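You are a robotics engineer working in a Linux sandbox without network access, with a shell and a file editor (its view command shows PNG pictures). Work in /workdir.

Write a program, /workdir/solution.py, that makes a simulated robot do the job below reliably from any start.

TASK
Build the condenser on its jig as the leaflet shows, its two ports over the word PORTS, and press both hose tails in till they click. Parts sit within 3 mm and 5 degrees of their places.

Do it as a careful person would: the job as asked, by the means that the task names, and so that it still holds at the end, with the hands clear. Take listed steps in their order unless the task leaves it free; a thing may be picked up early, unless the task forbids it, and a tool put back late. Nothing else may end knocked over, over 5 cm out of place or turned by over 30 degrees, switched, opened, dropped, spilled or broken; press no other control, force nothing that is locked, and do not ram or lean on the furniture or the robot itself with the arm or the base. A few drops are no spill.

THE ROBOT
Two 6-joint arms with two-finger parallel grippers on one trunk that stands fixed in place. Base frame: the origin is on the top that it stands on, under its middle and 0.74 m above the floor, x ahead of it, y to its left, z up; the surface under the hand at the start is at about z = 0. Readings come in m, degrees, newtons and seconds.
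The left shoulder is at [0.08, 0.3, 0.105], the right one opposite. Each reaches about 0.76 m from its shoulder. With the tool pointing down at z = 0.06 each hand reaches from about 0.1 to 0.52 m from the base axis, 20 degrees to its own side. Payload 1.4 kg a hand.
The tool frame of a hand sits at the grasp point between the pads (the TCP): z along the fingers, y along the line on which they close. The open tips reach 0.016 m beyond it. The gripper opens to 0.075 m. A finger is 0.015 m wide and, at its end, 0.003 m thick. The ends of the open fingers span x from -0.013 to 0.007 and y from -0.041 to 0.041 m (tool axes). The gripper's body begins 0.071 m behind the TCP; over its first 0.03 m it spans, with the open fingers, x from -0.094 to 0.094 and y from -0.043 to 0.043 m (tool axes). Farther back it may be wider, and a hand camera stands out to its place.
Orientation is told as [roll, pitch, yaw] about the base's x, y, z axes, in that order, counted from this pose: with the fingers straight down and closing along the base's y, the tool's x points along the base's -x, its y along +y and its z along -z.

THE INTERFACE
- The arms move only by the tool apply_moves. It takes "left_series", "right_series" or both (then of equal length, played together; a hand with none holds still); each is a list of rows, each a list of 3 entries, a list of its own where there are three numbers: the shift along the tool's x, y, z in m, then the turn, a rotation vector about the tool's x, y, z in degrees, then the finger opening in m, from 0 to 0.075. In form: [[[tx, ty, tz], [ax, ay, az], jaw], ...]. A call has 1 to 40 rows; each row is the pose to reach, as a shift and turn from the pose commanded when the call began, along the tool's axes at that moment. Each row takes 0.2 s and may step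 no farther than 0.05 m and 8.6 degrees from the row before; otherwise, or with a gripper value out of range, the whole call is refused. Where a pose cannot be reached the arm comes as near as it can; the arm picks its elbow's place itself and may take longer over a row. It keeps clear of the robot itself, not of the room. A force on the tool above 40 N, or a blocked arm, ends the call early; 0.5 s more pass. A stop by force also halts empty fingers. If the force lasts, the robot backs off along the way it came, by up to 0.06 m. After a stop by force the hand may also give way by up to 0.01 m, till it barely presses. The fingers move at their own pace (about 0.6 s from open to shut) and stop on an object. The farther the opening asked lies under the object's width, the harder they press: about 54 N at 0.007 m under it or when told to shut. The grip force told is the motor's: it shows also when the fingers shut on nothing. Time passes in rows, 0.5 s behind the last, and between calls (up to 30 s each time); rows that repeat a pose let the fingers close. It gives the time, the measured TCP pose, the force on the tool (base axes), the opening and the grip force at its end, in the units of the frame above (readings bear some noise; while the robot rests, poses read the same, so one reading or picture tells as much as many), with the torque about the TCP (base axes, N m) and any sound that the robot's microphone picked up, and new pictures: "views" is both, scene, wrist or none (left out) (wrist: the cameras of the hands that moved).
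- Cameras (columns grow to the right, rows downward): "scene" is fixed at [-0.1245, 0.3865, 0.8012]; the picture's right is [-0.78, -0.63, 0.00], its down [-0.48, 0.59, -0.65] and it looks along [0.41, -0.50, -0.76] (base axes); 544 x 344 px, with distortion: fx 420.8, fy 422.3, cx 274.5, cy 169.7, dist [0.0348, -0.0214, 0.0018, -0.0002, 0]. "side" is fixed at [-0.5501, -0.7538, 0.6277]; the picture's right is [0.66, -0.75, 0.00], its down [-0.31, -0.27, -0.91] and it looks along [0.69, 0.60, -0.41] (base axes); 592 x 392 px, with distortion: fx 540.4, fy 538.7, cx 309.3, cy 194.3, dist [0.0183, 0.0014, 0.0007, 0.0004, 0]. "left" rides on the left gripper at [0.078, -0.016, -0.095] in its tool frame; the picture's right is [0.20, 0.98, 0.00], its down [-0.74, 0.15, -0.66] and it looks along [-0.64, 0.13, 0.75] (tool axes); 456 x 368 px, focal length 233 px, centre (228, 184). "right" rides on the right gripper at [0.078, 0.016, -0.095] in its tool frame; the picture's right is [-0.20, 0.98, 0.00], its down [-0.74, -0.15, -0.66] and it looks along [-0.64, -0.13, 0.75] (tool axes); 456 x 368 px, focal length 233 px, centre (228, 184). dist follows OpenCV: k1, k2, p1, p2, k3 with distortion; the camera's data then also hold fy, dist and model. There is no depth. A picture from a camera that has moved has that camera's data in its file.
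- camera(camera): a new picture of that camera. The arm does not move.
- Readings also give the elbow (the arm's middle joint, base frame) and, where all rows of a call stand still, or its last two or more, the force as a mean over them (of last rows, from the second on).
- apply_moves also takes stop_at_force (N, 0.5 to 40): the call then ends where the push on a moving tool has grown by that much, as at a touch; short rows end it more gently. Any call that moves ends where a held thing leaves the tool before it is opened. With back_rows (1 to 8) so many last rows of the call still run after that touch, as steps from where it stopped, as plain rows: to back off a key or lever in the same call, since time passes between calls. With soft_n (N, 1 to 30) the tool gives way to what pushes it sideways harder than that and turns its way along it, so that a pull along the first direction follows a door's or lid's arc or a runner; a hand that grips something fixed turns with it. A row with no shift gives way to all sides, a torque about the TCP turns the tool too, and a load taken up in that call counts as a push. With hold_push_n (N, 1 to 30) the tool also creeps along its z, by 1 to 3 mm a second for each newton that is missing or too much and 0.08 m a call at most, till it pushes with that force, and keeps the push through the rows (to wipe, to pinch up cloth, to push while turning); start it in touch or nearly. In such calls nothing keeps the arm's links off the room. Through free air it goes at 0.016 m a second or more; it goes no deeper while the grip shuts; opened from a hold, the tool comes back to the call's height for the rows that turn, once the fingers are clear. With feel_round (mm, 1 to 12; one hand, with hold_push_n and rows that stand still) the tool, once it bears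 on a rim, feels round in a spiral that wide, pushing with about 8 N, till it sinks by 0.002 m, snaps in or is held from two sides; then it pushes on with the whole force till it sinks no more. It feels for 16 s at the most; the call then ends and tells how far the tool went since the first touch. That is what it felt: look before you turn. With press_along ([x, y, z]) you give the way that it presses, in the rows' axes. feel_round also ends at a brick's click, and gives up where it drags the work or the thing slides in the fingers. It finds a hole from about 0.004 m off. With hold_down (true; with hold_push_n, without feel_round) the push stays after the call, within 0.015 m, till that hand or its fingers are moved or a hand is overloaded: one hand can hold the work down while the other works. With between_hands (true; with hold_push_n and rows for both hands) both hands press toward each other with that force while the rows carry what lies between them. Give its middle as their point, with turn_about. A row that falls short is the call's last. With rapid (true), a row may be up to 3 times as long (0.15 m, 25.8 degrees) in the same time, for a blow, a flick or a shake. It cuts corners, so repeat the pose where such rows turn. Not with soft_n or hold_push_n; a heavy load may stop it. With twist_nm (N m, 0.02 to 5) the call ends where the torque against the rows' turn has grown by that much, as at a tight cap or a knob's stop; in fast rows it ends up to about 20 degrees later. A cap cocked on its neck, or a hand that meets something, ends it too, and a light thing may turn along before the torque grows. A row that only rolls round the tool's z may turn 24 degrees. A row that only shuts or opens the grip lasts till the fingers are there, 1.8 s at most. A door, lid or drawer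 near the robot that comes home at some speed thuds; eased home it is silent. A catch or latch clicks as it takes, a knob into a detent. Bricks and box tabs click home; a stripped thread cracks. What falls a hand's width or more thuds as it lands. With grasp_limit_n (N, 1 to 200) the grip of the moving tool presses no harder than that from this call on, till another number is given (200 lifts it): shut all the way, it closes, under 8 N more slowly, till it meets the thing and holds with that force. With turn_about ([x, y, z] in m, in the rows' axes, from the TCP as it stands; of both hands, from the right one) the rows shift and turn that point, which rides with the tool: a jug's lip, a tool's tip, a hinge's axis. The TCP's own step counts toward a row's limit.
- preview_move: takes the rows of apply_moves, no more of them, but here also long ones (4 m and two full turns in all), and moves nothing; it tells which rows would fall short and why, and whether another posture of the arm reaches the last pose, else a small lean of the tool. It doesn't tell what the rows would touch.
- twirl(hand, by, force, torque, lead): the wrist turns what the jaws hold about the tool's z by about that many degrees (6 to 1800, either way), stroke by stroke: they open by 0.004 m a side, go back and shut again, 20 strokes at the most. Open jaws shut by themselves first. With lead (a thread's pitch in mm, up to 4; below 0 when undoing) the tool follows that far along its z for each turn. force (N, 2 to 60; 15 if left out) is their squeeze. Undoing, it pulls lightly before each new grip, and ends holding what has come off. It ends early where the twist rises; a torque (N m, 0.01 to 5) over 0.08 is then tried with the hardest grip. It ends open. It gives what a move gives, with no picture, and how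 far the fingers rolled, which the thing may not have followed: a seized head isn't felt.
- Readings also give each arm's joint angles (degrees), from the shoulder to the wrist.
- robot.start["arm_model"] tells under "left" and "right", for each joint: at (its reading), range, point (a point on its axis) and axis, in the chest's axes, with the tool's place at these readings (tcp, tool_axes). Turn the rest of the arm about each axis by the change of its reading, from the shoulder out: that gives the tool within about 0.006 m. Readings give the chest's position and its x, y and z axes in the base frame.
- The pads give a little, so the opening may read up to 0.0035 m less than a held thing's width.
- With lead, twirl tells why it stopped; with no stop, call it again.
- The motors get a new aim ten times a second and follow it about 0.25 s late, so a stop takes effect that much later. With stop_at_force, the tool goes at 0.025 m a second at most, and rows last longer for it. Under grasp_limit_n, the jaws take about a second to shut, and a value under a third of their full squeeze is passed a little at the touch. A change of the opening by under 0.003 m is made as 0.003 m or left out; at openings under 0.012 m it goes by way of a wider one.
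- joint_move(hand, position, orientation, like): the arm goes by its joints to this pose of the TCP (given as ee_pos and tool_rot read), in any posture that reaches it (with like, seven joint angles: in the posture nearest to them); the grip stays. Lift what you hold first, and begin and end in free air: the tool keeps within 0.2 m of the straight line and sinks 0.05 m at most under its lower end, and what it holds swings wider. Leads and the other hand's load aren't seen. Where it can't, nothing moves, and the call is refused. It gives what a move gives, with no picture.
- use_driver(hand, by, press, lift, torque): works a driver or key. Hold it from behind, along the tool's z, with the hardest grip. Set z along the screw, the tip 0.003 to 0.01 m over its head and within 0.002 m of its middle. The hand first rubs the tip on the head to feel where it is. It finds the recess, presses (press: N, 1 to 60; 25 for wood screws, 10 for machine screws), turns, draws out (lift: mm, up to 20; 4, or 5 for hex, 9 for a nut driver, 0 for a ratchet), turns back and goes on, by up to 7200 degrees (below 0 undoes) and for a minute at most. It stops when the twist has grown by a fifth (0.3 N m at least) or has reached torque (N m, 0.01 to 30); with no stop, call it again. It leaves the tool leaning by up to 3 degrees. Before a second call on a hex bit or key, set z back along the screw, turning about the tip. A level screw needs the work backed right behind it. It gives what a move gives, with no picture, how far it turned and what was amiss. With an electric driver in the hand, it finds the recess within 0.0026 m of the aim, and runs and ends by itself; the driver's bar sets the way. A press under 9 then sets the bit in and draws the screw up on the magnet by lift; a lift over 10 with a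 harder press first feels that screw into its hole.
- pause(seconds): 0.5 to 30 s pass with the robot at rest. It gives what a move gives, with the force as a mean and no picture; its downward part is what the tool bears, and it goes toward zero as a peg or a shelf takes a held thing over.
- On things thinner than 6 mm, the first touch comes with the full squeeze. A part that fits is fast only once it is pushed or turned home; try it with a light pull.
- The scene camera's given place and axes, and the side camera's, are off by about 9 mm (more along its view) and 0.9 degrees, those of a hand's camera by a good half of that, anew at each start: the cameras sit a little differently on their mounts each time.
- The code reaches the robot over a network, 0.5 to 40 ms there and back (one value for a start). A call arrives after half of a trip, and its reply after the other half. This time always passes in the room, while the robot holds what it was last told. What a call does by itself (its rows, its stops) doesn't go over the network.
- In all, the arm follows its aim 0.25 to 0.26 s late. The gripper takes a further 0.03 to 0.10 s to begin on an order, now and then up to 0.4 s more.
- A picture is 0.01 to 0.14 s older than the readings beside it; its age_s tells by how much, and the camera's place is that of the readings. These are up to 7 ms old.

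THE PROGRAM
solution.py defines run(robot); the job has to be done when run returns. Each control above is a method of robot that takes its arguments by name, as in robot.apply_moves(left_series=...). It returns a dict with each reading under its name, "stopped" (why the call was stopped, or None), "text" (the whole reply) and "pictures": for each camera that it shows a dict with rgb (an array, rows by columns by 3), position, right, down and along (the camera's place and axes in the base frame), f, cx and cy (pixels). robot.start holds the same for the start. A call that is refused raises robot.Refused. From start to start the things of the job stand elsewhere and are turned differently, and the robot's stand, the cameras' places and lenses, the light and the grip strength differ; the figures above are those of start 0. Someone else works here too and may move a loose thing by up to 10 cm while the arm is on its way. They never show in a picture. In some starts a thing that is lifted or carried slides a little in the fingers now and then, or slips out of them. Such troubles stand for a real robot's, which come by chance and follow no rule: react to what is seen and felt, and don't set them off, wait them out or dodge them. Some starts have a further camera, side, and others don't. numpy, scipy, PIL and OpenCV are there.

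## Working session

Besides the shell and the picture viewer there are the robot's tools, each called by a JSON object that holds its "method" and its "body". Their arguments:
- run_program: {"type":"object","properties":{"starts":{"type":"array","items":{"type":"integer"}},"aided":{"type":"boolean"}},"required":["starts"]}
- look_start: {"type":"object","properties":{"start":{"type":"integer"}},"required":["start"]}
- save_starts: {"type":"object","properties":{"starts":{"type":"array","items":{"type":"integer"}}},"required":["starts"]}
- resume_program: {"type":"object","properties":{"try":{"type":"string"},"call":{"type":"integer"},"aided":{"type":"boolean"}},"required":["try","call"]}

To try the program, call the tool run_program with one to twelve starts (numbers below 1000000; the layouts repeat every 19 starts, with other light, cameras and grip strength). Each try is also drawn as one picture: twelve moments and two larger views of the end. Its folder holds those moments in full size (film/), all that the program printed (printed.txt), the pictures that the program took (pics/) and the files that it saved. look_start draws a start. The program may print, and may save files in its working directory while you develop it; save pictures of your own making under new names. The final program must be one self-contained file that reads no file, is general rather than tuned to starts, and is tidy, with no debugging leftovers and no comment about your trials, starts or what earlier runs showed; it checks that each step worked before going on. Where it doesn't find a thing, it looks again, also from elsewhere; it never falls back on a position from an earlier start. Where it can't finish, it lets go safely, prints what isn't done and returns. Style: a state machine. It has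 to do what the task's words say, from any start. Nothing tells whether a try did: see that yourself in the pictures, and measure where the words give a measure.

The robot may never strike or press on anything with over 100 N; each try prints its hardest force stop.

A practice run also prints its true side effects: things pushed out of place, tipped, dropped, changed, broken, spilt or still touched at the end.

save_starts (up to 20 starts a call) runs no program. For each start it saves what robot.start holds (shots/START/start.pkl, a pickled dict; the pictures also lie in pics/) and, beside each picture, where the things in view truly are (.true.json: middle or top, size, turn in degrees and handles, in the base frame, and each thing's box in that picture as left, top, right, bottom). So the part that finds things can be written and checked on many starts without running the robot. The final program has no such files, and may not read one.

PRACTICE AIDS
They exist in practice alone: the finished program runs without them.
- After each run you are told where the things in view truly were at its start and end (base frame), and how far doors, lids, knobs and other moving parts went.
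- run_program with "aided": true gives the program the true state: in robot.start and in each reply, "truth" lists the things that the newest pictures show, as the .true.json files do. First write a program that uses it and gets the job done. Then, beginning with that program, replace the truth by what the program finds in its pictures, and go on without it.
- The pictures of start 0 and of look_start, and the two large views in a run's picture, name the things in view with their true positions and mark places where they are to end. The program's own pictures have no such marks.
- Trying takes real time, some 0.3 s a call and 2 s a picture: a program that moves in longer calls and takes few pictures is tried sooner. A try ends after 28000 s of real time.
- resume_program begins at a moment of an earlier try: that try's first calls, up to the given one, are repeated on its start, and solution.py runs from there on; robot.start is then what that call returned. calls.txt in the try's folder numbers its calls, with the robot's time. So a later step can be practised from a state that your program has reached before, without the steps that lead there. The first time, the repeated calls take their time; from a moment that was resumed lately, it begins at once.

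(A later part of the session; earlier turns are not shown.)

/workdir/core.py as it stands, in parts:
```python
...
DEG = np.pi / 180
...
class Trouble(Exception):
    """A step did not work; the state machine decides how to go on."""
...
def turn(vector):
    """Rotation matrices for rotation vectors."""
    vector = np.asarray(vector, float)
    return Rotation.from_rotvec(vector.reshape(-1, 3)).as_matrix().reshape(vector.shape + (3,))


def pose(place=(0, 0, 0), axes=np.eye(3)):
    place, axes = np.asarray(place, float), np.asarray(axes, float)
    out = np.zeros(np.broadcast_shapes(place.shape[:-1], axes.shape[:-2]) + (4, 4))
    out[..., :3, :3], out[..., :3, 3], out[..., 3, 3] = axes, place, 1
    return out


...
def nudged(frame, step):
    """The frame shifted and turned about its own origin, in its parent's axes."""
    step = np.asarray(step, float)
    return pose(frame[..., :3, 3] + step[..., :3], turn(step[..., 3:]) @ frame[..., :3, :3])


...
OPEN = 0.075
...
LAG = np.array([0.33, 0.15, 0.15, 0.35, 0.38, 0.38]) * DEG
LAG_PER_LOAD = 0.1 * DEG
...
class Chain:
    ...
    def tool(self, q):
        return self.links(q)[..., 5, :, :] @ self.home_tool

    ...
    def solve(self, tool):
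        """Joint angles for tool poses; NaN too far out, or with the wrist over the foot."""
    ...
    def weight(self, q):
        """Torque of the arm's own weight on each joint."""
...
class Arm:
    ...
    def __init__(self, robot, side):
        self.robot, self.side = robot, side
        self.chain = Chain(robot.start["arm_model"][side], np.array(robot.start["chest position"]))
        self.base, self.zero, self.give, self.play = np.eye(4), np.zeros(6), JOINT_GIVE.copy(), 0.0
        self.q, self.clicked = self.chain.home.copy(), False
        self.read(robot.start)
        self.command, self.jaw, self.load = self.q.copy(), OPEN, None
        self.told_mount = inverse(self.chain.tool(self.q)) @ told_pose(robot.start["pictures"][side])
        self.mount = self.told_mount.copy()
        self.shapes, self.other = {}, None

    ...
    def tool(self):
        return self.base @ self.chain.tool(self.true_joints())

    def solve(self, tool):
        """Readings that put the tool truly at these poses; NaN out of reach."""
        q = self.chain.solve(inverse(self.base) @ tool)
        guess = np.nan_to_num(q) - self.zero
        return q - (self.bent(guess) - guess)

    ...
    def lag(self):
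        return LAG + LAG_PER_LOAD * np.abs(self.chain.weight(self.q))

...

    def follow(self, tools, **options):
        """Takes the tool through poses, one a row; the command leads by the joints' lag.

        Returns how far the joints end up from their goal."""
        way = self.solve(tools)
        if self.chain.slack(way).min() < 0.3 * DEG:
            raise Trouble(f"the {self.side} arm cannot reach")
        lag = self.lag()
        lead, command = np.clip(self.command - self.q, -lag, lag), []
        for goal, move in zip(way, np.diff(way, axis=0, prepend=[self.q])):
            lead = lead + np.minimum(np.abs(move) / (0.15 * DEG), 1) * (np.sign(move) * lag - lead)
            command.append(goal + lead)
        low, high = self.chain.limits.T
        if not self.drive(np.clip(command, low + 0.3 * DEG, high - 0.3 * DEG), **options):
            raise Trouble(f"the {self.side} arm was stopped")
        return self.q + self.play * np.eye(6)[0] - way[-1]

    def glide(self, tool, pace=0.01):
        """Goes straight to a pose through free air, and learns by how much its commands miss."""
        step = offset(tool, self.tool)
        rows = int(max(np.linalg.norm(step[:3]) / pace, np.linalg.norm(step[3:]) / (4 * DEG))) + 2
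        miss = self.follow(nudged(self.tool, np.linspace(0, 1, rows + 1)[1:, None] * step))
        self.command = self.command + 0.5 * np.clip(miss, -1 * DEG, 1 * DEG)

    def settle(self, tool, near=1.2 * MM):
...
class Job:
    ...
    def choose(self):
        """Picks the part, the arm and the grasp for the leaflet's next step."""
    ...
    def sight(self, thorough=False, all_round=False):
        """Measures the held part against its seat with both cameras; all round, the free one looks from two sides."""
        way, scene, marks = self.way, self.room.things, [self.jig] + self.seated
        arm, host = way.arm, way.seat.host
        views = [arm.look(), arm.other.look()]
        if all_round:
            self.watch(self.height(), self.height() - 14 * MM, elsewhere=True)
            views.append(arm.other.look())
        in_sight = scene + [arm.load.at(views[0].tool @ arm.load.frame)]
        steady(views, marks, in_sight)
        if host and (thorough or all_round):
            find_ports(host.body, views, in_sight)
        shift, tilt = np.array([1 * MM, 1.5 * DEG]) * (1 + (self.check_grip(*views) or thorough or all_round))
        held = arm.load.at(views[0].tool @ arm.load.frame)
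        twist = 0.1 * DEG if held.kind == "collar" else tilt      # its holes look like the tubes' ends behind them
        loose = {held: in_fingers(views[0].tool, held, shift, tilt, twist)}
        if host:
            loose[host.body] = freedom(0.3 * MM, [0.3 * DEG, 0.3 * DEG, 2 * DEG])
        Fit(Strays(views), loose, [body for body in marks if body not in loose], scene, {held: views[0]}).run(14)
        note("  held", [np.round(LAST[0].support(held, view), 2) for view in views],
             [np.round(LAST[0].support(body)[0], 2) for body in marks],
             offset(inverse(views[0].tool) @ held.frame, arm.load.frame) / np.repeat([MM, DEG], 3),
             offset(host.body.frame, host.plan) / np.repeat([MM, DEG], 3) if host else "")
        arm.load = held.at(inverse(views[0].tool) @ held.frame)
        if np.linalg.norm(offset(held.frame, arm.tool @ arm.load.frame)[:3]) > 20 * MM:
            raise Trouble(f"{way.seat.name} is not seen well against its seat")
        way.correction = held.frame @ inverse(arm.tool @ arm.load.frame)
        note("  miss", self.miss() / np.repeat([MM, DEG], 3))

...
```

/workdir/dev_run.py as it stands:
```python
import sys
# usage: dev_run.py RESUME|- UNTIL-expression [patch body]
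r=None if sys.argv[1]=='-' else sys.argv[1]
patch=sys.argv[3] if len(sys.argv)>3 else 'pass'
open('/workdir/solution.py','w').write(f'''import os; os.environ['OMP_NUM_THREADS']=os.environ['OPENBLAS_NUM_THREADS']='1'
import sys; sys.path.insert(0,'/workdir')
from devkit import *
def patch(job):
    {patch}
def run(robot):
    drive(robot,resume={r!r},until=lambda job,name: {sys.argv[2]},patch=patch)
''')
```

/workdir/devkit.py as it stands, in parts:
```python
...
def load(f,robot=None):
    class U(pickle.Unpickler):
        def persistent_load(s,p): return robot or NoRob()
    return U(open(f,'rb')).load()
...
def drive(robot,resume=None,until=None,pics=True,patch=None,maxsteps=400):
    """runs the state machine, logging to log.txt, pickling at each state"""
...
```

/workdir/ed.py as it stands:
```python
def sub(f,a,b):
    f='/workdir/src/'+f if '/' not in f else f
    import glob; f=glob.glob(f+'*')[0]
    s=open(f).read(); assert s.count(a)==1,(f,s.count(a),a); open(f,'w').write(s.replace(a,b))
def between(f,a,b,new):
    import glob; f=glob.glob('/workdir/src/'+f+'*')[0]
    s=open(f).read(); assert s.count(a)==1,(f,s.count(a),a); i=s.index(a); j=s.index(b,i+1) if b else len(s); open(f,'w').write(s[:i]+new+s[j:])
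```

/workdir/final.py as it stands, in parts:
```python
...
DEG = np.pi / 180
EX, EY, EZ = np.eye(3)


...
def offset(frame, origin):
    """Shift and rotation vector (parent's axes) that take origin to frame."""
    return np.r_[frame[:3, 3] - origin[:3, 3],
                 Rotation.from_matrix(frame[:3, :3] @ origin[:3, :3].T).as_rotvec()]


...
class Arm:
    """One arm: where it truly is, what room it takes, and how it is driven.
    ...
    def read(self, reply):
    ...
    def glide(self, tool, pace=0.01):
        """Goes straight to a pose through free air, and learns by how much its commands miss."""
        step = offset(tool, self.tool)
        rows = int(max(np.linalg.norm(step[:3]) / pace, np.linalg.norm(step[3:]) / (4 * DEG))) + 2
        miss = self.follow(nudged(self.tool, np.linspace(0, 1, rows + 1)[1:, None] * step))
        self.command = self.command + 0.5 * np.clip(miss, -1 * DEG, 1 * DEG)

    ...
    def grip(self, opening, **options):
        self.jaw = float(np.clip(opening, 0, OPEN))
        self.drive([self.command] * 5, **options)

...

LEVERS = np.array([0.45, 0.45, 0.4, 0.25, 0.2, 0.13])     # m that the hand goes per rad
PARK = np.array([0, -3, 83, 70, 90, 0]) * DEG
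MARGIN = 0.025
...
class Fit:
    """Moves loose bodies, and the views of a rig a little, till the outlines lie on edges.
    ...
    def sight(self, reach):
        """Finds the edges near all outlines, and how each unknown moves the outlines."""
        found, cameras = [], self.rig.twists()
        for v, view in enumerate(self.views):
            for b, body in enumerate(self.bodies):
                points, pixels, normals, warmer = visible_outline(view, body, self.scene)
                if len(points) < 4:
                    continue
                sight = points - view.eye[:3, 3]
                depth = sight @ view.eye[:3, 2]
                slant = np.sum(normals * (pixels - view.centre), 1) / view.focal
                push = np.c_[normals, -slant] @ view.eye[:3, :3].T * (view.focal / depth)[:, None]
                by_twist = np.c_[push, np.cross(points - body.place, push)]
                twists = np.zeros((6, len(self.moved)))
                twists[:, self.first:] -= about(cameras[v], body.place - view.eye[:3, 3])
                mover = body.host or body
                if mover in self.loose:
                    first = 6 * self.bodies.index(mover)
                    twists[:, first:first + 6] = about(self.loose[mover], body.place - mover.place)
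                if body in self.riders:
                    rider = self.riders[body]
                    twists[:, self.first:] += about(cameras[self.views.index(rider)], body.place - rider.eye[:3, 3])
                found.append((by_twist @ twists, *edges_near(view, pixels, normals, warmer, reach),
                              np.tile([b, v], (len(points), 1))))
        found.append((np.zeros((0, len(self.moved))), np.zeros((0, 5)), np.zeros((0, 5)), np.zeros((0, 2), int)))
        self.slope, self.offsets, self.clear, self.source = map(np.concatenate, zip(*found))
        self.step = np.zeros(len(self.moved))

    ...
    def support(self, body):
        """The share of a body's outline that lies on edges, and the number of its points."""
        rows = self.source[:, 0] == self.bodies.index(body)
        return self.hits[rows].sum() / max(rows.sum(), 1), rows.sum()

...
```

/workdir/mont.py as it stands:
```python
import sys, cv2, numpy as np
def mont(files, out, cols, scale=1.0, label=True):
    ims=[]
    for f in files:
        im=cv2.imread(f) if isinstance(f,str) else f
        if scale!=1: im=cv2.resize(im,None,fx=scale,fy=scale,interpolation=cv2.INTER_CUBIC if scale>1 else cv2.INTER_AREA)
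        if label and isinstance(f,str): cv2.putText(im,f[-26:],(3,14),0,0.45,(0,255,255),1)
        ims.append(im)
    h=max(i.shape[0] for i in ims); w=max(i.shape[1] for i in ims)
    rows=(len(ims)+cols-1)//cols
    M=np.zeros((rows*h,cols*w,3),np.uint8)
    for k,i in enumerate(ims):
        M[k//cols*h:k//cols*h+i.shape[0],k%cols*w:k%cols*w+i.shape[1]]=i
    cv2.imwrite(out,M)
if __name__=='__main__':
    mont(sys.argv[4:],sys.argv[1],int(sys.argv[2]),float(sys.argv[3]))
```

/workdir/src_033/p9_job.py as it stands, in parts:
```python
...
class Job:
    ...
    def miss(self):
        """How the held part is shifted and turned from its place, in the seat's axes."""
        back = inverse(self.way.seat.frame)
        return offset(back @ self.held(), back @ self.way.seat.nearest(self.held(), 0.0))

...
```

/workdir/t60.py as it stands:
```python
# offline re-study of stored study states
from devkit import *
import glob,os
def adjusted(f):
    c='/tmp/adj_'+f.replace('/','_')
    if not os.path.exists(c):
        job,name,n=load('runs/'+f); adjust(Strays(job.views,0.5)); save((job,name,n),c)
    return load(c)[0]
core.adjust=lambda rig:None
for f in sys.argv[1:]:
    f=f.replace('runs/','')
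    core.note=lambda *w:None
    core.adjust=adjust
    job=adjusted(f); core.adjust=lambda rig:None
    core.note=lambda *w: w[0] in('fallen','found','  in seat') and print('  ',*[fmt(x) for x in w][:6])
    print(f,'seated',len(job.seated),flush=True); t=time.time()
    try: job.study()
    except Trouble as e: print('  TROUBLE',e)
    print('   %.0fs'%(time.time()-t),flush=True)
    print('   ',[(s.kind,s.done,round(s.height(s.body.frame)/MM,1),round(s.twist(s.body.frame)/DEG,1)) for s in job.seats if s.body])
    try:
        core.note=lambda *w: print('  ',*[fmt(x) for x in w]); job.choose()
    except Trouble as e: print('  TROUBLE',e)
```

```bash
cd /workdir && cat src/p5_view.py; grep -n "source" devkit.py src/*.py
```

```text
# ---------------------------------------------------------------- pictures

class View:
    """A hand camera's picture, with how both arms stood when it was taken."""

    def __init__(self, arm, picture):
        self.arm, self.rgb = arm, np.asarray(picture["rgb"])
        self.focal, self.centre = picture["f"], np.array([picture["cx"], picture["cy"]]) - 0.5
        self.q, self.play, self.width = arm.q.copy(), arm.play, arm.width
        self.told_mount = inverse(arm.chain.tool(arm.q)) @ told_pose(picture)
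        self.stray = arm.play * np.eye(6)[0]      # of the joints from their calibration
        self.mate = arm.other.q.copy(), arm.other.width
        self.locate()

    def locate(self):
        self.joints = self.arm.bent(self.q) + self.stray
        self.tool = self.arm.base @ self.arm.chain.tool(self.joints)
        self.eye = self.tool @ self.arm.mount

    def twists(self):
        """How the camera shifts and turns with each joint: 6 by 6."""
        points, axes = self.arm.chain.hinges(self.joints)
        points, axes = carry(self.arm.base, points), axes @ self.arm.base[:3, :3].T
        return np.c_[np.cross(axes, self.eye[:3, 3] - points), axes].T

    def project(self, points):
        """Pixels and depths of points."""
        local = (points - self.eye[:3, 3]) @ self.eye[:3, :3]
        depth = local[..., 2]
        return self.centre + self.focal * local[..., :2] / np.maximum(depth, 1e-3)[..., None], depth

    def rays(self, pixels):
        flat = (pixels - self.centre) / self.focal
        return unit(np.concatenate([flat, np.ones_like(flat[..., :1])], -1)) @ self.eye[:3, :3].T

    def paint(self, mask, corners):
        """Marks the convex hull of points in a mask."""
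        pixels, depth = self.project(corners)
        if np.sum(depth > 0.01) > 2:
            pixels = np.clip(pixels[depth > 0.01], -4000, 4000).round().astype(np.int32)
            cv2.fillConvexPoly(mask, cv2.convexHull(pixels), 1)

    def robot(self):
        """Both hands, and spheres that cover the other arm and its camera."""
        mate, (q, width) = self.arm.other, self.mate
        tool = mate.base @ mate.chain.tool(mate.bent(q))
        centres, radii = mate.balls(q)
        stalk = np.linspace(centres[-1], carry(tool, mate.mount[:3, 3]), 12)
        return ([Body("hand", self.arm.shape(self.width)[0], self.tool), Body("hand", mate.shape(width)[0], tool)],
                np.r_[centres, stalk], np.r_[radii, [0.009] * 11, 0.02])

    def robot_hit(self, rays):
        """How far along each ray the robot is met."""
        hands, centres, radii = self.robot()
        eye = self.eye[:3, 3]
        along = rays @ (centres - eye).T
        chord = along ** 2 - np.sum((centres - eye) ** 2, 1) + radii ** 2
        reach = np.where((chord > 0) & (along > 0), along - np.sqrt(np.abs(chord)), np.inf)
        return np.min([reach.min(1)] + [hand.hit(eye, rays) for hand in hands], axis=0)

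    @cached_property
    def hidden(self):
        """Where the robot itself is in the picture."""
        hands, centres, radii = self.robot()
        mask = np.zeros(self.rgb.shape[:2], np.uint8)
        for hand in hands:
            for solid in hand.solids:
                self.paint(mask, carry(hand.frame, solid.corners))
        for centre, radius in zip(centres, radii):
            self.paint(mask, centre + radius * BALL)
        return cv2.dilate(mask, np.ones((5, 5), np.uint8))

    def covered(self, bodies):
        """Where the robot or one of these bodies is in the picture."""
        mask = np.zeros_like(self.hidden)
        for body in bodies:
            for solid in body.solids:
                self.paint(mask, carry(body.frame, solid.skin))
        return self.hidden | cv2.dilate(mask, np.ones((5, 5), np.uint8))

    def within(self, pixels, depth, border=2):
        corner = np.array(self.rgb.shape[1::-1]) - 1 - border
        return (depth > 0.03) & np.all((pixels >= border) & (pixels <= corner), axis=-1)

    @cached_property
    def colours(self):
        """Three channels: how much brighter (a logarithm), warmer and redder than the table."""
        red, green, blue = cv2.split(cv2.GaussianBlur(self.rgb.astype(np.float32), (0, 0), 0.6))
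        total = red + green + blue + 45
        channels = np.dstack([np.log(total), (red - blue) / total, (red - 2 * green + blue) / total])
        pixels, depth = self.project(TABLE)
        column, row = pixels[self.within(pixels, depth)].round().astype(int).T
        table = channels[row, column][self.hidden[row, column] == 0]
        return channels - np.float32(np.percentile(table, 35, axis=0) if len(table) > 20 else (6, 0.03, 0))

    @cached_property
    def slopes(self):
        """Slopes of the first two channels to the right, then downward."""
        scaled = self.colours[..., :2] * np.array([1, 3], np.float32)
        return np.dstack([cv2.Scharr(scaled, cv2.CV_32F, *way, scale=1 / 32) for way in ((1, 0), (0, 1))])

    @cached_property
    def features(self):
        """Pixels and descriptors of the spots that stand out."""
        grey = cv2.cvtColor(self.rgb, cv2.COLOR_RGB2GRAY)
        free = 1 - cv2.dilate(self.hidden, np.ones((11, 11), np.uint8))
        sift = cv2.SIFT_create(900, 4, contrastThreshold=0.016, enable_precise_upscale=True)
        keys, marks = sift.detectAndCompute(grey, free)
        if len(keys) < 2:
            return np.zeros((0, 2)), np.zeros((0, 128), np.float32)
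        return np.array([key.pt for key in keys]), np.sqrt(marks / marks.sum(1, keepdims=True))


TABLE = np.array(list(itertools.product(np.arange(0.04, 0.5, 0.02), np.arange(-0.55, 0.55, 0.02), [0])))
BALL = unit(np.array([p for p in itertools.product((-1, 0, 1), repeat=3) if any(p)], float))


# ------------------------------------------------------------- calibration

JOINT_SCATTER = np.array([0.1, 0.07, 0.07, 0.07, 0.07, 0.07]) * DEG
STRAY = 1.6 * JOINT_SCATTER


def matches(a, b, tolerance):
    """Pairs of features that look alike and whose rays meet within so many pixels."""
    (here, marks), (there, others) = a.features, b.features
    if min(len(here), len(there)) < 10:
        return np.zeros((0, 2), int)
    rays, other_rays = a.rays(here), b.rays(there)
    base = unit(b.eye[:3, 3] - a.eye[:3, 3])
    skew = np.abs(unit(np.cross(base, rays)) @ other_rays.T) * a.focal
    meet = (skew < tolerance) & ((rays @ base)[:, None] > other_rays @ base - tolerance / a.focal)
    unlike = np.where(meet, 2 - 2 * marks @ others.T, 0.55)
    best, second = np.partition(unlike, 1, axis=1)[:, :2].T
    mate = unlike.argmin(1)
    good = np.flatnonzero((best < 0.6 * second) & (best < 0.25) & (unlike.argmin(0)[mate] == np.arange(len(here))))
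    pairs = np.c_[good, mate[good]]
    if tolerance > 10:
        if len(pairs) < 10:
            return pairs[:0]
        flat = [(view.features[0][index] - view.centre) / view.focal for view, index in zip((a, b), pairs.T)]
        agree = cv2.findEssentialMat(*flat, np.eye(3), cv2.USAC_MAGSAC, 0.999, 1 / a.focal)[1]
        pairs = pairs[:0] if agree is None or agree.sum() < 10 else pairs[agree.ravel() > 0]
    return pairs if len(pairs) >= 5 else pairs[:0]


def tracks(views, tolerance):
    """Spots of the room that several views show: view, spot and pixel of each sighting."""
    pixels = [view.features[0] for view in views]
    first = np.cumsum([0] + [len(found) for found in pixels])
    links = [matches(views[a], views[b], tolerance) + first[[a, b]]
             for a, b in itertools.combinations(range(len(views)), 2)]
    links = np.concatenate(links)
    graph = sparse.coo_matrix((np.ones(len(links)), links.T), shape=(first[-1],) * 2)
    spot = connected_components(graph, directed=False)[1]
    seen_in = np.repeat(np.arange(len(views)), np.diff(first))
    sightings = np.bincount(spot)
    witnesses = np.bincount(np.unique(spot * len(views) + seen_in) // len(views))
    keep = ((witnesses >= 3) & (witnesses >= 0.8 * sightings))[spot]
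    return seen_in[keep], np.unique(spot[keep], return_inverse=True)[1], np.concatenate(pixels)[keep]


def summed(index, values):
    total = np.zeros((index.max() + 1,) + values.shape[1:])
    np.add.at(total, index, values)
    return total


def adjust(rig):
    """Bundle adjustment of a rig's views on the room's texture.

    Returns how firmly that holds the rig's unknowns."""
    focal, centre, count = rig.views[0].focal, rig.views[0].centre, len(rig.views)
    moved = np.zeros(rig.twists().shape[2])
    for step, tolerance in enumerate([30, 20, 12, 8, 5, 3, 2, 1.5, 1, 1, 2, 1.5, 1] + [0.7] * 6):
        if step in (0, 10):
            seen_in, spot, pixels = tracks(rig.views, 3 if step else 60)
            if len(spot) < 100:
                raise Trouble("the pictures have too little in common")
        eyes = np.array([view.eye for view in rig.views])[seen_in]
        if step <= 10:
            rays = unit(np.einsum("nij,nj->ni", eyes[:, :3, :3], np.c_[(pixels - centre) / focal, 0 * spot + 1]))
            across = np.eye(3) - rays[:, :, None] * rays[:, None]
            spots = np.linalg.solve(summed(spot, across) + 1e-9 * np.eye(3),
                                    summed(spot, across @ eyes[:, :3, 3:]))[..., 0]
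        sight = spots[spot] - eyes[:, :3, 3]
        local = np.einsum("nji,nj->ni", eyes[:, :3, :3], sight)
        depth = np.maximum(local[:, 2:], 0.05)
        miss = centre + focal * local[:, :2] / depth - pixels
        weight = (local[:, 2] > 0.05) / (tolerance ** 2 + np.sum(miss ** 2, 1))
        by_local = focal / depth[..., None] * np.concatenate(
            [np.broadcast_to(np.eye(2), (len(spot), 2, 2)), -(local[:, :2] / depth)[..., None]], 2)
        by_spot = by_local @ np.swapaxes(eyes[:, :3, :3], 1, 2)
        slopes = np.concatenate([-by_spot, np.cross(by_spot, sight[:, None]), by_spot, miss[..., None]], 2)
        normal = np.swapaxes(slopes, 1, 2) @ slopes * weight[:, None, None]

        # The spots are eliminated, which leaves equations for the cameras alone.
        cameras, ties = np.zeros((count, 6, 10)), np.zeros((len(spots), count, 6, 3))
        np.add.at(cameras, seen_in, normal[:, :6])
        np.add.at(ties, (spot, seen_in), normal[:, :6, 6:9])
        ties, own = ties.reshape(len(spots), -1, 3), summed(spot, normal[:, 6:9])
        loose = np.linalg.inv(own[:, :, 6:9] + 10 * np.eye(3))
        stiffness = block_diag(*cameras[:, :, :6]) - np.tensordot(ties @ loose, ties, ([0, 2], [0, 2]))
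        pull = cameras[:, :, 9].ravel() - np.einsum("pij,pj->i", ties @ loose, own[:, :, 9])
        twists = rig.twists().reshape(6 * count, -1)
        stiffness = twists.T @ stiffness @ twists + np.eye(len(moved))
        change = -np.linalg.solve(stiffness, twists.T @ pull + moved)
        spots -= (loose @ (own[:, :, 9] + (twists @ change) @ ties)[..., None])[..., 0]
        rig.move(change)
        moved += change
    return stiffness


class Calibration:
    """Each arm's foot, joint zeros, camera mount and sag, with each view's stray."""

    def __init__(self, arms, views):
        self.arms, self.views = arms, views
        for arm in arms:
            told = np.array([view.told_mount for view in views if view.arm is arm])
            arm.told_mount = pose(np.median(told[:, :3, 3], axis=0), squared(told[:, :3, :3].mean(0)))
        own = np.r_[[7 * MM] * 3, [0.7 * DEG] * 3, [1.8 * DEG] * 6, [5 * MM] * 3, [0.5 * DEG] * 3,
                    0.25 * JOINT_GIVE + 1e-6]
        spread = np.r_[np.tile(own, len(arms)), np.tile(JOINT_SCATTER, len(views))]
        self.values, self.root = np.zeros(len(spread)), np.diag(spread)      # root of their covariance
        self.plays = np.array([view.play * np.eye(6)[0] for view in views])
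        self.move(0 * self.values)
        self.root = self.root @ np.linalg.cholesky(np.linalg.inv(adjust(self)))

    def move(self, step):
        self.values += self.root @ step
        shared, strays = np.split(self.values, [24 * len(self.arms)])
        for arm, (base, zero, mount, give) in zip(self.arms, shared.reshape(-1, 4, 6)):
            foot = pose(arm.chain.points[0])
            arm.base, arm.mount = nudged(foot, base) @ inverse(foot), nudged(arm.told_mount, mount)
            arm.zero, arm.give = zero.copy(), JOINT_GIVE + give
        for view, stray in zip(self.views, self.plays + strays.reshape(-1, 6)):
            view.stray = stray
            view.locate()

    def twists(self):
        """How each camera shifts and turns with a step."""
        twists = np.zeros((len(self.views), 6, len(self.values)))
        for k, view in enumerate(self.views):
            arm, joints = view.arm, view.twists()
            own, stray = 24 * self.arms.index(arm), 24 * len(self.arms) + 6 * k
            twists[k, :, own:own + 24] = np.c_[about(np.eye(6), view.eye[:3, 3] - arm.chain.points[0]), joints,
                                               freedom(1, 1, view.tool[:3, :3]), joints * arm.chain.weight(view.q)]
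            twists[k, :, stray:stray + 6] = joints
        return twists @ self.root


class Strays:
    """Lets the joints of each view stand a little off their calibration."""

    def __init__(self, views, size=1.0):
        self.views, self.spread = views, size * STRAY

    def move(self, step):
        for view, stray in zip(self.views, step.reshape(-1, 6)):
            view.stray = view.stray + self.spread * stray
            view.locate()

    def twists(self):
        return block_diag(*(view.twists() * self.spread for view in self.views)).reshape(len(self.views), 6, -1)


class Steady:
    """Views that stay as they are."""

    def __init__(self, views):
        self.views = views

    def move(self, step):
        pass

    def twists(self):
        return np.zeros((len(self.views), 6, 0))


devkit.py:157:    rows=self.source[:,0]==self.bodies.index(body)
devkit.py:158:    if view is not None: rows&=self.source[:,1]==self.views.index(view)
src/p6_fit.py:122:        self.slope, self.offsets, self.clear, self.source = map(np.concatenate, zip(*found))
src/p6_fit.py:179:        rows = self.source[:, 0] == self.bodies.index(body)
```

```bash
cd /workdir && sed -n 92,100p runs/035_start60/log.txt | cut -c1-150; python3 - <<'E'
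import pickle,numpy as np
c=pickle.load(open('runs/035_start60/calls.pkl','rb'))
for k in range(118,127):
    name,a,r=c[k]
    if 'right_series' in a: print(k+1,len(a['right_series']),np.round(a['right_series'][-1][0],4),np.round(a['right_series'][-1][1],2),r['right_joint angles'],r['right_ee_pos'],r['right_force'],r['stopped'], 'reach' in r['text'])
E
```

```text
  in seat ((0.48 0) (0.44 0))
  seated 0.48 [0.49 0.15 -0.1 -0.14 0.94 0]
> choose 119 415
> choose 119 415
a tube right (110 35) 1.4 True
> reach 119 418
  route 1 2
  route 1 1
  seen [0.53 123] [-1.55 2.01 -3.78 0.15 0.29 -0.02]
122 12 [-0.1358  0.1007  0.1345] [-30.1    2.59 -37.91] [34.8, 35.9, 0.0, 49.4, 63.6, 67.2, -36.5] [0.4526, 0.0222, 0.1771] [-0.2, -0.6, 0.2] None False
123 1 [0. 0. 0.] [0. 0. 0.] [34.8, 35.9, 0.0, 49.4, 63.6, 67.2, -36.5] [0.4526, 0.0223, 0.177] [-1.5, -0.5, 0.3] None False
124 4 [0.0063 0.0048 0.0255] [-1.5   0.64  0.8 ] [35.7, 38.4, 0.0, 50.4, 62.0, 66.8, -36.0] [0.4513, 0.0328, 0.1529] [-2.3, -1.5, -0.5] None False
125 2 [-0.0155 -0.0013 -0.0246] [ 1.91 -2.45 -1.97] [35.7, 37.3, 0.0, 49.7, 62.2, 66.8, -36.2] [0.4519, 0.0327, 0.1662] [-1.2, -1.1, -0.4] None False
126 2 [0.0184 0.0011 0.0233] [-1.78  2.68  1.35] [35.7, 38.4, 0.0, 50.5, 61.9, 66.7, -36.5] [0.4518, 0.0332, 0.1529] [-2.2, -1.6, -1.2] None False
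127 2 [-0.013   0.0009 -0.0221] [ 1.96 -1.82 -0.23] [35.7, 37.2, 0.0, 49.8, 62.7, 66.8, -36.1] [0.4503, 0.0315, 0.1655] [1.6, 2.5, 0.6] None False
```

```bash
cd /workdir && cat > t72.py <<'E'
from devkit import *
import pickle
for d in sys.argv[1:]:
    job,name,n=load(sorted(glob.glob(f'runs/{d}/st/*choose.pkl'))[0])
    c=pickle.load(open(f'runs/{d}/calls.pkl','rb'))
    for arm in job.arms:
        ch=arm.chain; side=arm.side; cmd=ch.home.copy(); q0=ch.home.copy(); rec=[]; prev=cmd.copy()
        for name,a,r in c:
            if side+'_series' not in a: continue
            row=a[side+'_series'][-1]
            T=ch.tool(cmd)@pose(row[0],turn(np.array(row[1])*DEG))
            ax=Rotation.from_euler('xyz',r[side+'_tool_rot'],degrees=True).as_matrix()
            q=ch.solve(pose(r[side+'_ee_pos'],ax@np.diag([-1.,1,-1])))
            new=ch.solve(T)
            if r['stopped'] or 'out of reach' in r['text'] or not np.isfinite(new).all(): new=q.copy()
            dq=q-q0; lag=LAG+LAG_PER_LOAD*np.abs(ch.weight(q))
            if len(a[side+'_series'])<=6 and np.abs(r[side+'_force']).max()<5: rec.append(np.r_[dq,new-q,lag])
            cmd,q0=new,q
        rec=np.array(rec); out=[]
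        for j in range(6):
            m=rec[:,j]>0.15*DEG; k=rec[:,j]<-0.15*DEG
            if min(m.sum(),k.sum())<5: out.append('    -    '); continue
            e=rec[:,6+j]/rec[:,12+j]
            out.append('%.2f(%+.1f)'%((np.median(e[m])-np.median(e[k]))/2,(np.median(e[m])+np.median(e[k]))/2))
        print(d,side[0],*out)
E
python3 t72.py 035_start{55,56,57,58,59,60,61,62,63,64,65,66}; for s in 55 56 57 58 59 60 61 62 63 64 65 66; do echo -n "$s:$(grep -c settle runs/035_start$s/log.txt) "; done
```

```text
035_start55 r 0.60(-0.0) 0.94(-0.3) 0.83(-0.5) 0.74(-0.2) 1.10(-0.4) 0.73(+0.4)
035_start55 l 0.55(-0.2) 0.83(-0.2) 0.75(+0.1) 0.53(-0.5) 1.08(-0.1) 0.83(-0.2)
035_start56 r 0.70(-0.1) 0.82(-0.3) 0.77(-0.2) 0.78(-0.6) 0.85(+0.0) 0.85(+0.0)
035_start56 l 0.56(-0.1) 0.77(-0.2) 0.74(-0.1) 0.76(-0.5) 0.85(-0.2) 0.57(-0.1)
035_start57 r 0.51(-0.9) 0.90(-0.2) 0.88(-0.4) 1.12(-0.5) 0.84(-0.2) 0.90(-0.6)
035_start57 l 0.68(-0.0) 0.78(-0.0) 0.75(-0.5) 0.79(+0.2) 1.01(-0.1) 0.68(+0.0)
035_start58 r 0.76(-0.0) 0.84(-0.2) 0.83(-0.1) 0.98(-0.3) 0.95(-0.0) 0.74(-0.1)
035_start58 l 0.67(-0.5) 0.99(-0.5) 0.85(-0.2) 0.85(-0.2) 1.16(-0.1) 0.65(-0.3)
035_start59 r 0.44(+0.5) 0.86(-0.1) 0.67(-0.5) 0.65(-0.5) 0.73(+0.3) 0.72(+0.3)
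035_start59 l 0.72(+0.3) 0.93(-0.2) 0.64(-0.1) 0.93(-0.5) 1.08(+0.0) 0.71(+0.2)
035_start60 r 0.55(-0.3) 0.59(-1.1) 0.56(+0.1) 0.86(-0.9) 0.94(-0.0) 0.71(+1.1)
035_start60 l 0.91(+0.0) 0.80(-0.0) 0.82(-0.2) 0.96(-0.4) 0.94(-0.3) 0.95(+0.1)
035_start61 r 0.54(+0.6) 0.78(-0.1) 0.84(-0.4) 0.85(-0.2) 0.86(+0.2) 0.60(+0.4)
035_start61 l 0.54(+0.7) 0.85(-0.3) 0.66(+0.1) 0.41(-0.9) 0.53(-0.0) 0.57(+0.3)
035_start62 r 0.48(+0.2) 0.83(-0.1) 0.76(-0.2) 0.99(-0.7) 0.95(-0.0) 0.71(+0.1)
035_start62 l 0.53(-0.0) 0.85(-0.1) 0.78(+0.0) 0.56(-0.4) 1.03(-0.3) 0.69(-0.1)
035_start63 r 0.86(+1.0) 0.78(-0.2) 0.89(-0.4) 1.00(-0.2) 1.05(+0.5) 0.91(+1.0)
035_start63 l 0.75(+0.8) 0.44(-0.5) 0.76(-0.2) 0.76(+1.6) 0.50(+1.3) 0.66(-0.1)
035_start64 r 0.64(+0.2) 0.93(-0.1) 0.84(+0.0) 0.89(-1.2) 1.07(-0.3) 0.76(+0.1)
035_start64 l 0.53(-0.0) 0.82(-0.3) 0.75(+0.0) 0.63(-0.7) 1.11(+0.1) 0.61(-0.2)
035_start65 r 0.57(+0.0) 0.88(-0.2) 0.75(-0.4) 0.66(-0.3) 0.90(-0.0) 0.75(+0.1)
035_start65 l 0.85(+0.2) 0.76(+0.3) 0.82(-0.4) 0.49(-1.3) 0.78(+0.0) 0.74(-0.2)
035_start66 r 0.63(+0.1) 0.69(-0.5) 0.82(-0.3) 0.98(+0.1) 1.27(-0.5) 0.63(+0.0)
035_start66 l     -         -         -     1.04(-0.1)     -     0.84(+0.1)
55:7 56:3 57:6 58:10 59:23 60:12 61:13 62:6 63:11 64:8 65:6 66:7 
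```

```bash
cd /workdir && python3 - <<'E'
from ed import *
sub('p3','''        self.command, self.jaw, self.load = self.q.copy(), OPEN, None
''','''        self.command, self.jaw, self.load = self.q.copy(), OPEN, None
        self.friction = np.full(6, 0.9)      # each joint's share of the lag at most
''')
sub('p3','''    def follow(self, tools, **options):
        """Takes the tool through poses, one a row; the command leads by the joints' lag.

        Returns how far the joints end up from their goal."""
''','''    def follow(self, tools, share=1.0):
        """Takes the tool through poses, one a row; the command leads by a share of the joints' lag.

        Returns how far the joints end up from their goal, and the way that they last went."""
''')
sub('p3','''        lag = self.lag()
        lead, command''','''        lag = share * self.lag()
        lead, command''')
sub('p3','''        if not self.drive(np.clip(command, low + 0.3 * DEG, high - 0.3 * DEG), **options):
            raise Trouble(f"the {self.side} arm was stopped")
        return self.q + self.play * np.eye(6)[0] - way[-1]
''','''        start = self.q
        if not self.drive(np.clip(command, low + 0.3 * DEG, high - 0.3 * DEG)):
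            raise Trouble(f"the {self.side} arm was stopped")
        return self.q + self.play * np.eye(6)[0] - way[-1], np.trunc(lead / (0.9 * lag)) * (abs(way[-1] - start) > 0.15 * DEG)
''')
sub('p3','''        miss = self.follow(nudged(self.tool, np.linspace(0, 1, rows + 1)[1:, None] * step))
        self.command = self.command + 0.5 * np.clip(miss, -1 * DEG, 1 * DEG)
''','''        miss, sense = self.follow(nudged(self.tool, np.linspace(0, 1, rows + 1)[1:, None] * step), self.friction)
        self.command = self.command + 0.4 * np.clip(miss, -1 * DEG, 1 * DEG)
        self.friction = np.clip(self.friction - 0.12 * sense * np.clip(miss / self.lag(), -0.5, 0.5), 0.5, 1.2)
''')
E
grep -n "options" src/*.py; grep -n "def inject" -A32 devkit.py; sed -n 150,162p devkit.py; grep -n "def load" -A22 devkit.py
```

```text
src/p3_arm.py:203:    def drive(self, waypoints, **options):
src/p3_arm.py:214:                self.read(self.robot.apply_moves(**{self.side + "_series": rows}, **options))
src/p3_arm.py:286:    def grip(self, opening, **options):
src/p3_arm.py:288:        self.drive([self.command] * 5, **options)
src/p9_job.py:256:        options = []
src/p9_job.py:259:            options += [(np.inf, body, fall) for body in places[:1]]
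src/p9_job.py:260:            options += [(onward.cost, onward.body, fall) for onward in ways(room, places, way.seat)[:1]]
src/p9_job.py:261:            if any(cost < DETOUR for cost, _, _ in options):
src/p9_job.py:263:        if not options:
src/p9_job.py:265:        cost, body, fall = min(options, key=lambda option: option[0])
120:def inject(job,seats,seed=0,tilt=50):
121-    """dev: lets the part for these seat numbers fall once, during the first sweep of its carry"""
122-    todo=set(seats); rng=np.random.default_rng(seed); osweep=core.Arm.sweep
123-    def sweep(s,goal):
124-        k=job.seats.index(job.way.seat) if job.way else None
125-        if s.load is None or k not in todo: return osweep(s,goal)
126-        todo.discard(k)
127-        for _ in range(300):
128-            t=nudged(s.tool,np.r_[rng.normal(size=2)*0.03,rng.uniform(0.01,0.06),unit(rng.normal(size=3)*[1,1,0.5])*tilt*DEG*rng.uniform(0.6,1.2)])
129-            q=s.solve(t)
130-            if s.chain.slack(q)>3*DEG and job.room.clearances(s,q[None],s.width,s.load,mate=s.other.q).min()>0.02: break
131-        else: q=s.q
132-        core.Arm.sweep=osweep
133-        try: job.room.go(s,q)
134-        except Trouble: pass
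135-        core.Arm.sweep=sweep
136-        core.note('!! injected drop',s.load.kind,(s.tool@s.load.frame)[:3,3]/MM,(s.tool@s.load.frame)[:3,2])
137-        load,s.load=s.load,None; s.grip(0.075); s.grip(0); s.load=load; s.drive([s.command])
138-    core.Arm.sweep=sweep
139-def _bset(s,d):
140-    if 'frame' in d: d['local']=d.pop('frame'); d['host']=None
141-    s.__dict__.update(d)
142-core.Body.__setstate__=_bset
143-
144-def _miss(self):
145-    back = inverse(self.way.seat.frame)
146-    return offset(back @ self.held(), back @ self.way.seat.nearest(self.held(), 0.0))
147-core.Job.miss=_miss
148-def _gname(way):
149-    t=way.grasp.tools[0]; return (round(t[2,3]/MM),round(float(np.degrees(np.arctan2(t[0,2],-t[2,2])))))
150-core.GRASP_NAME=_gname
151-
152-core.LAST=[None]
core.GRASP_NAME=_gname

core.LAST=[None]
_orun=core.Fit.run
def _run(s,*a,**k): core.LAST[0]=s; return _orun(s,*a,**k)
core.Fit.run=_run
def _support(self,body,view=None):
    rows=self.source[:,0]==self.bodies.index(body)
    if view is not None: rows&=self.source[:,1]==self.views.index(view)
    return self.hits[rows].sum()/max(rows.sum(),1),rows.sum()
core.Fit.support=_support
def _sset(s,d): s.__dict__.update({'keyed':d['kind']=='jacket',**d})
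core.Seat.__setstate__=_sset
20:def load(f,robot=None):
21-    class U(pickle.Unpickler):
22-        def persistent_load(s,p): return robot or NoRob()
23-    return U(open(f,'rb')).load()
24-def _vstate(s): return {k:v for k,v in s.__dict__.items() if k not in ('hidden','colours','warmth','slopes','maps','features')}
25-core.View.__getstate__=_vstate
26-def _astate(s): return {**s.__dict__,'shapes':{},'reply':{k:v for k,v in s.reply.items() if k!='pictures'}}
27-core.Arm.__getstate__=_astate
28-import json,glob
29-def truth_things(st):
30-    th={}
31-    for f in glob.glob(f'/workdir/shots/{st%19}/pics/*.true.json'):
32-        for t in json.load(open(f))['things']: th[(t['name'],tuple(t['centre']))]=t
33-    return list(th.values())
34-def truth_bodies(st):
35-    out=[]
36-    for t in truth_things(st):
37-        c=np.array(t['centre']); y=t['yaw']*DEG; n=t['name']; f=pose([c[0],c[1],0])@spin(y)
38-        if n=='vapour tube': out.append(part('tube',shifted(f,0.016*EZ)))
39-        if n=='drilled collar': out.append(part('collar',f))
40-        if n=='copper cone': out.append(part('cone',f))
41-        if n=='peg board': out.append(part('board',f))
42-        if n=='leaflet': out.append(part('leaflet',f@spin(90*DEG)))
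```

```bash
cd /workdir && python3 - <<'E'
from ed import *
sub('p3','''        Returns how far the joints end up from their goal, and the way that they last went."""''','''        Returns how far the joints end up from their goal."""''')
sub('p3','''        start = self.q
        if not self.drive(np.clip(command''','''        if not self.drive(np.clip(command''')
sub('p3',''' - way[-1], np.trunc(lead / (0.9 * lag)) * (abs(way[-1] - start) > 0.15 * DEG)
''',''' - way[-1]
''')
sub('p3','''        """Goes straight to a pose through free air, and learns by how much its commands miss."""
        step = offset(tool, self.tool)
''','''        """Goes straight to a pose through free air, and learns from its miss how to command the joints."""
        step, move = offset(tool, self.tool), self.solve(tool) - self.q
''')
sub('p3','''        miss, sense = self.follow(''','''        miss = self.follow(''')
sub('p3','''        self.friction = np.clip(self.friction - 0.12 * sense * np.clip(miss / self.lag(), -0.5, 0.5), 0.5, 1.2)
''','''        overshoot = np.clip(miss / self.lag(), -0.5, 0.5) * np.sign(move) * (np.abs(move) > 0.15 * DEG)
        self.friction = np.clip(self.friction - 0.12 * overshoot, 0.5, 1.2)
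''')
sub('p3','''      # each joint's share of the lag at most''','''      # the share of its lag that each joint shows''')
sub('p3','''    def grip(self, opening, **options):
        self.jaw = float(np.clip(opening, 0, OPEN))
        self.drive([self.command] * 5, **options)''','''    def grip(self, opening):
        self.jaw = float(np.clip(opening, 0, OPEN))
        self.drive([self.command] * 5)''')
sub('p3','''    def drive(self, waypoints, **options):''','''    def drive(self, waypoints, views="none"):''')
sub('p3','''apply_moves(**{self.side + "_series": rows}, **options))''','''apply_moves(**{self.side + "_series": rows}, views=views))''')
# Fit.source: only the body
sub('p6','''                              np.tile([b, v], (len(points), 1))))
        found.append((np.zeros((0, len(self.moved))), np.zeros((0, 5)), np.zeros((0, 5)), np.zeros((0, 2), int)))''','''                              np.full(len(points), b)))
        found.append((np.zeros((0, len(self.moved))), np.zeros((0, 5)), np.zeros((0, 5)), np.zeros(0, int)))''')
sub('p6','rows = self.source[:, 0] == self.bodies.index(body)','rows = self.source == self.bodies.index(body)')
sub('p9','''[np.round(LAST[0].support(held, view), 2) for view in views]''','''np.round(LAST[0].support(held), 2)''')
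# constants first
s=open('src/p5_view.py').read()
a=s.index('TABLE = np.array'); b=s.index('# ------------------------------------------------------------- calibration')
consts=s[a:b].rstrip('\n'); table,ball=consts.split('\n')
s=s[:a]+s[b:]
s=s.replace('class View:',table+'\n\n\nclass View:',1)
open('src/p5_view.py','w').write(s)
sub('p0','EX, EY, EZ = np.eye(3)\n','EX, EY, EZ = np.eye(3)\n')
sub('p4','LEVERS = np.array',ball+'\nLEVERS = np.array')
d=open('devkit.py').read()
a=d.index('def _support'); b=d.index('def _sset')
d=d[:a]+d[b:]
d+='''
def _aset(s,d): s.__dict__.update({'friction':np.full(6,0.9),**d})
core.Arm.__setstate__=_aset
'''
open('devkit.py','w').write(d)
E
python3 build.py; grep -n "BALL" final.py | head -4; grep -n "views" src/p3_arm.py; python3 - <<'E'
import numpy as np
def sim(ft,new,seed):
    r=np.random.default_rng(seed); lag=1.0; g=0.9 if new else 1; q=0;cmd=0;true=r.normal()*0.5; its=[]
    for t in range(60):
        goal=q+r.normal()*4
        for k in range(7):
            move=goal-q; L=g*lag; lead=np.clip(cmd-q,-L,L); lead+=min(abs(move)/0.15,1)*(np.sign(move)*L-lead)
            c=goal+lead; true+=c-cmd; cmd=c; f=ft*(1+0.12*r.normal())
            q=np.clip(q,true-f,true+f); miss=q-goal
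            cmd+=(0.4 if new else 0.5)*np.clip(miss,-1,1)
            if new: g=np.clip(g-0.12*np.clip(miss/lag,-.5,.5)*np.sign(move)*(abs(move)>.15),.5,1.2)
            if abs(miss)<0.15: break
        its.append(k+1)
    return np.mean(its[5:]),g
for ft in (0.55,0.7,0.85,1.0,1.2):
    print(ft,[np.round(np.mean([sim(ft,n,s) for s in range(20)],0),2) for n in (0,1)])
E
```

```text
unused in move {'step'}
679:BALL = unit(np.array([p for p in itertools.product((-1, 0, 1), repeat=3) if any(p)], float))
758:        directions = np.r_[BALL[BALL[:, 2] >= 0], tool[:3, :3].T, -tool[:3, :3].T]
946:            self.paint(mask, centre + radius * BALL)
203:    def drive(self, waypoints, views="none"):
214:                self.read(self.robot.apply_moves(**{self.side + "_series": rows}, views=views))
292:        self.drive([self.command], views="wrist")
0.55 [array([6.8, 1. ]), array([1.06, 0.55])]
0.7 [array([5.65, 1.  ]), array([1.14, 0.69])]
0.85 [array([2.55, 1.  ]), array([1.26, 0.83])]
1.0 [array([1.36, 1.  ]), array([1.36, 0.98])]
1.2 [array([2.29, 1.  ]), array([1.54, 1.17])]
```

```bash
cd /workdir && python3 - <<'E'
from ed import *
sub('p3','''    def drive(self, waypoints, views="none"):''','''    def drive(self, waypoints, **options):''')
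sub('p3','''apply_moves(**{self.side + "_series": rows}, views=views))''','''apply_moves(**{self.side + "_series": rows}, **options))''')
E
python3 build.py; python3 t60.py 035_start55/st/0672_study.pkl | grep -v "('tube" | cut -c1-200; cp -r src src_036; python3 dev_run.py - "False" "seed=int(abs(job.arms[0].q.sum())*1e7)%100000; r=np.random.default_rng(seed); inject(job,[r.choice([4,4,5,5,5]),r.choice([8,8,9,9,6,7])],seed)"; cat solution.py
```

```text
unused in move {'step'}
035_start55/st/0672_study.pkl seated 8
     in seat ((0.45 1) (0.41 1) (0.41 1) (0.13 15) (0.06 27))
     in seat ((0.4 2) (0.36 2) (0.36 2) (0.2 14) (0.17 20))
     in seat ((0 -4) (-0.04 3) (-0.04 13) (-0.04 18) (-0.04 26))
   fallen collar ((0.48 [412.92 -279.98 28.72] [0.42 0.91 0] -0.99) (0.1 [2.65 -0.13 134.37] [-0.93 0.16 -0.33] 0.18) (0.05 [-35.14 -0.3 146.77] [0.93 -0.18 0.31] 0.19))
   found ((board 0.64) (cone 0.62) (collar 0.5))
   37s
   the upper collar right (23 -38) 1.9 True
import os; os.environ['OMP_NUM_THREADS']=os.environ['OPENBLAS_NUM_THREADS']='1'
import sys; sys.path.insert(0,'/workdir')
from devkit import *
def patch(job):
    seed=int(abs(job.arms[0].q.sum())*1e7)%100000; r=np.random.default_rng(seed); inject(job,[r.choice([4,4,5,5,5]),r.choice([8,8,9,9,6,7])],seed)
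def run(robot):
    drive(robot,resume=None,until=lambda job,name: False,patch=patch)
```

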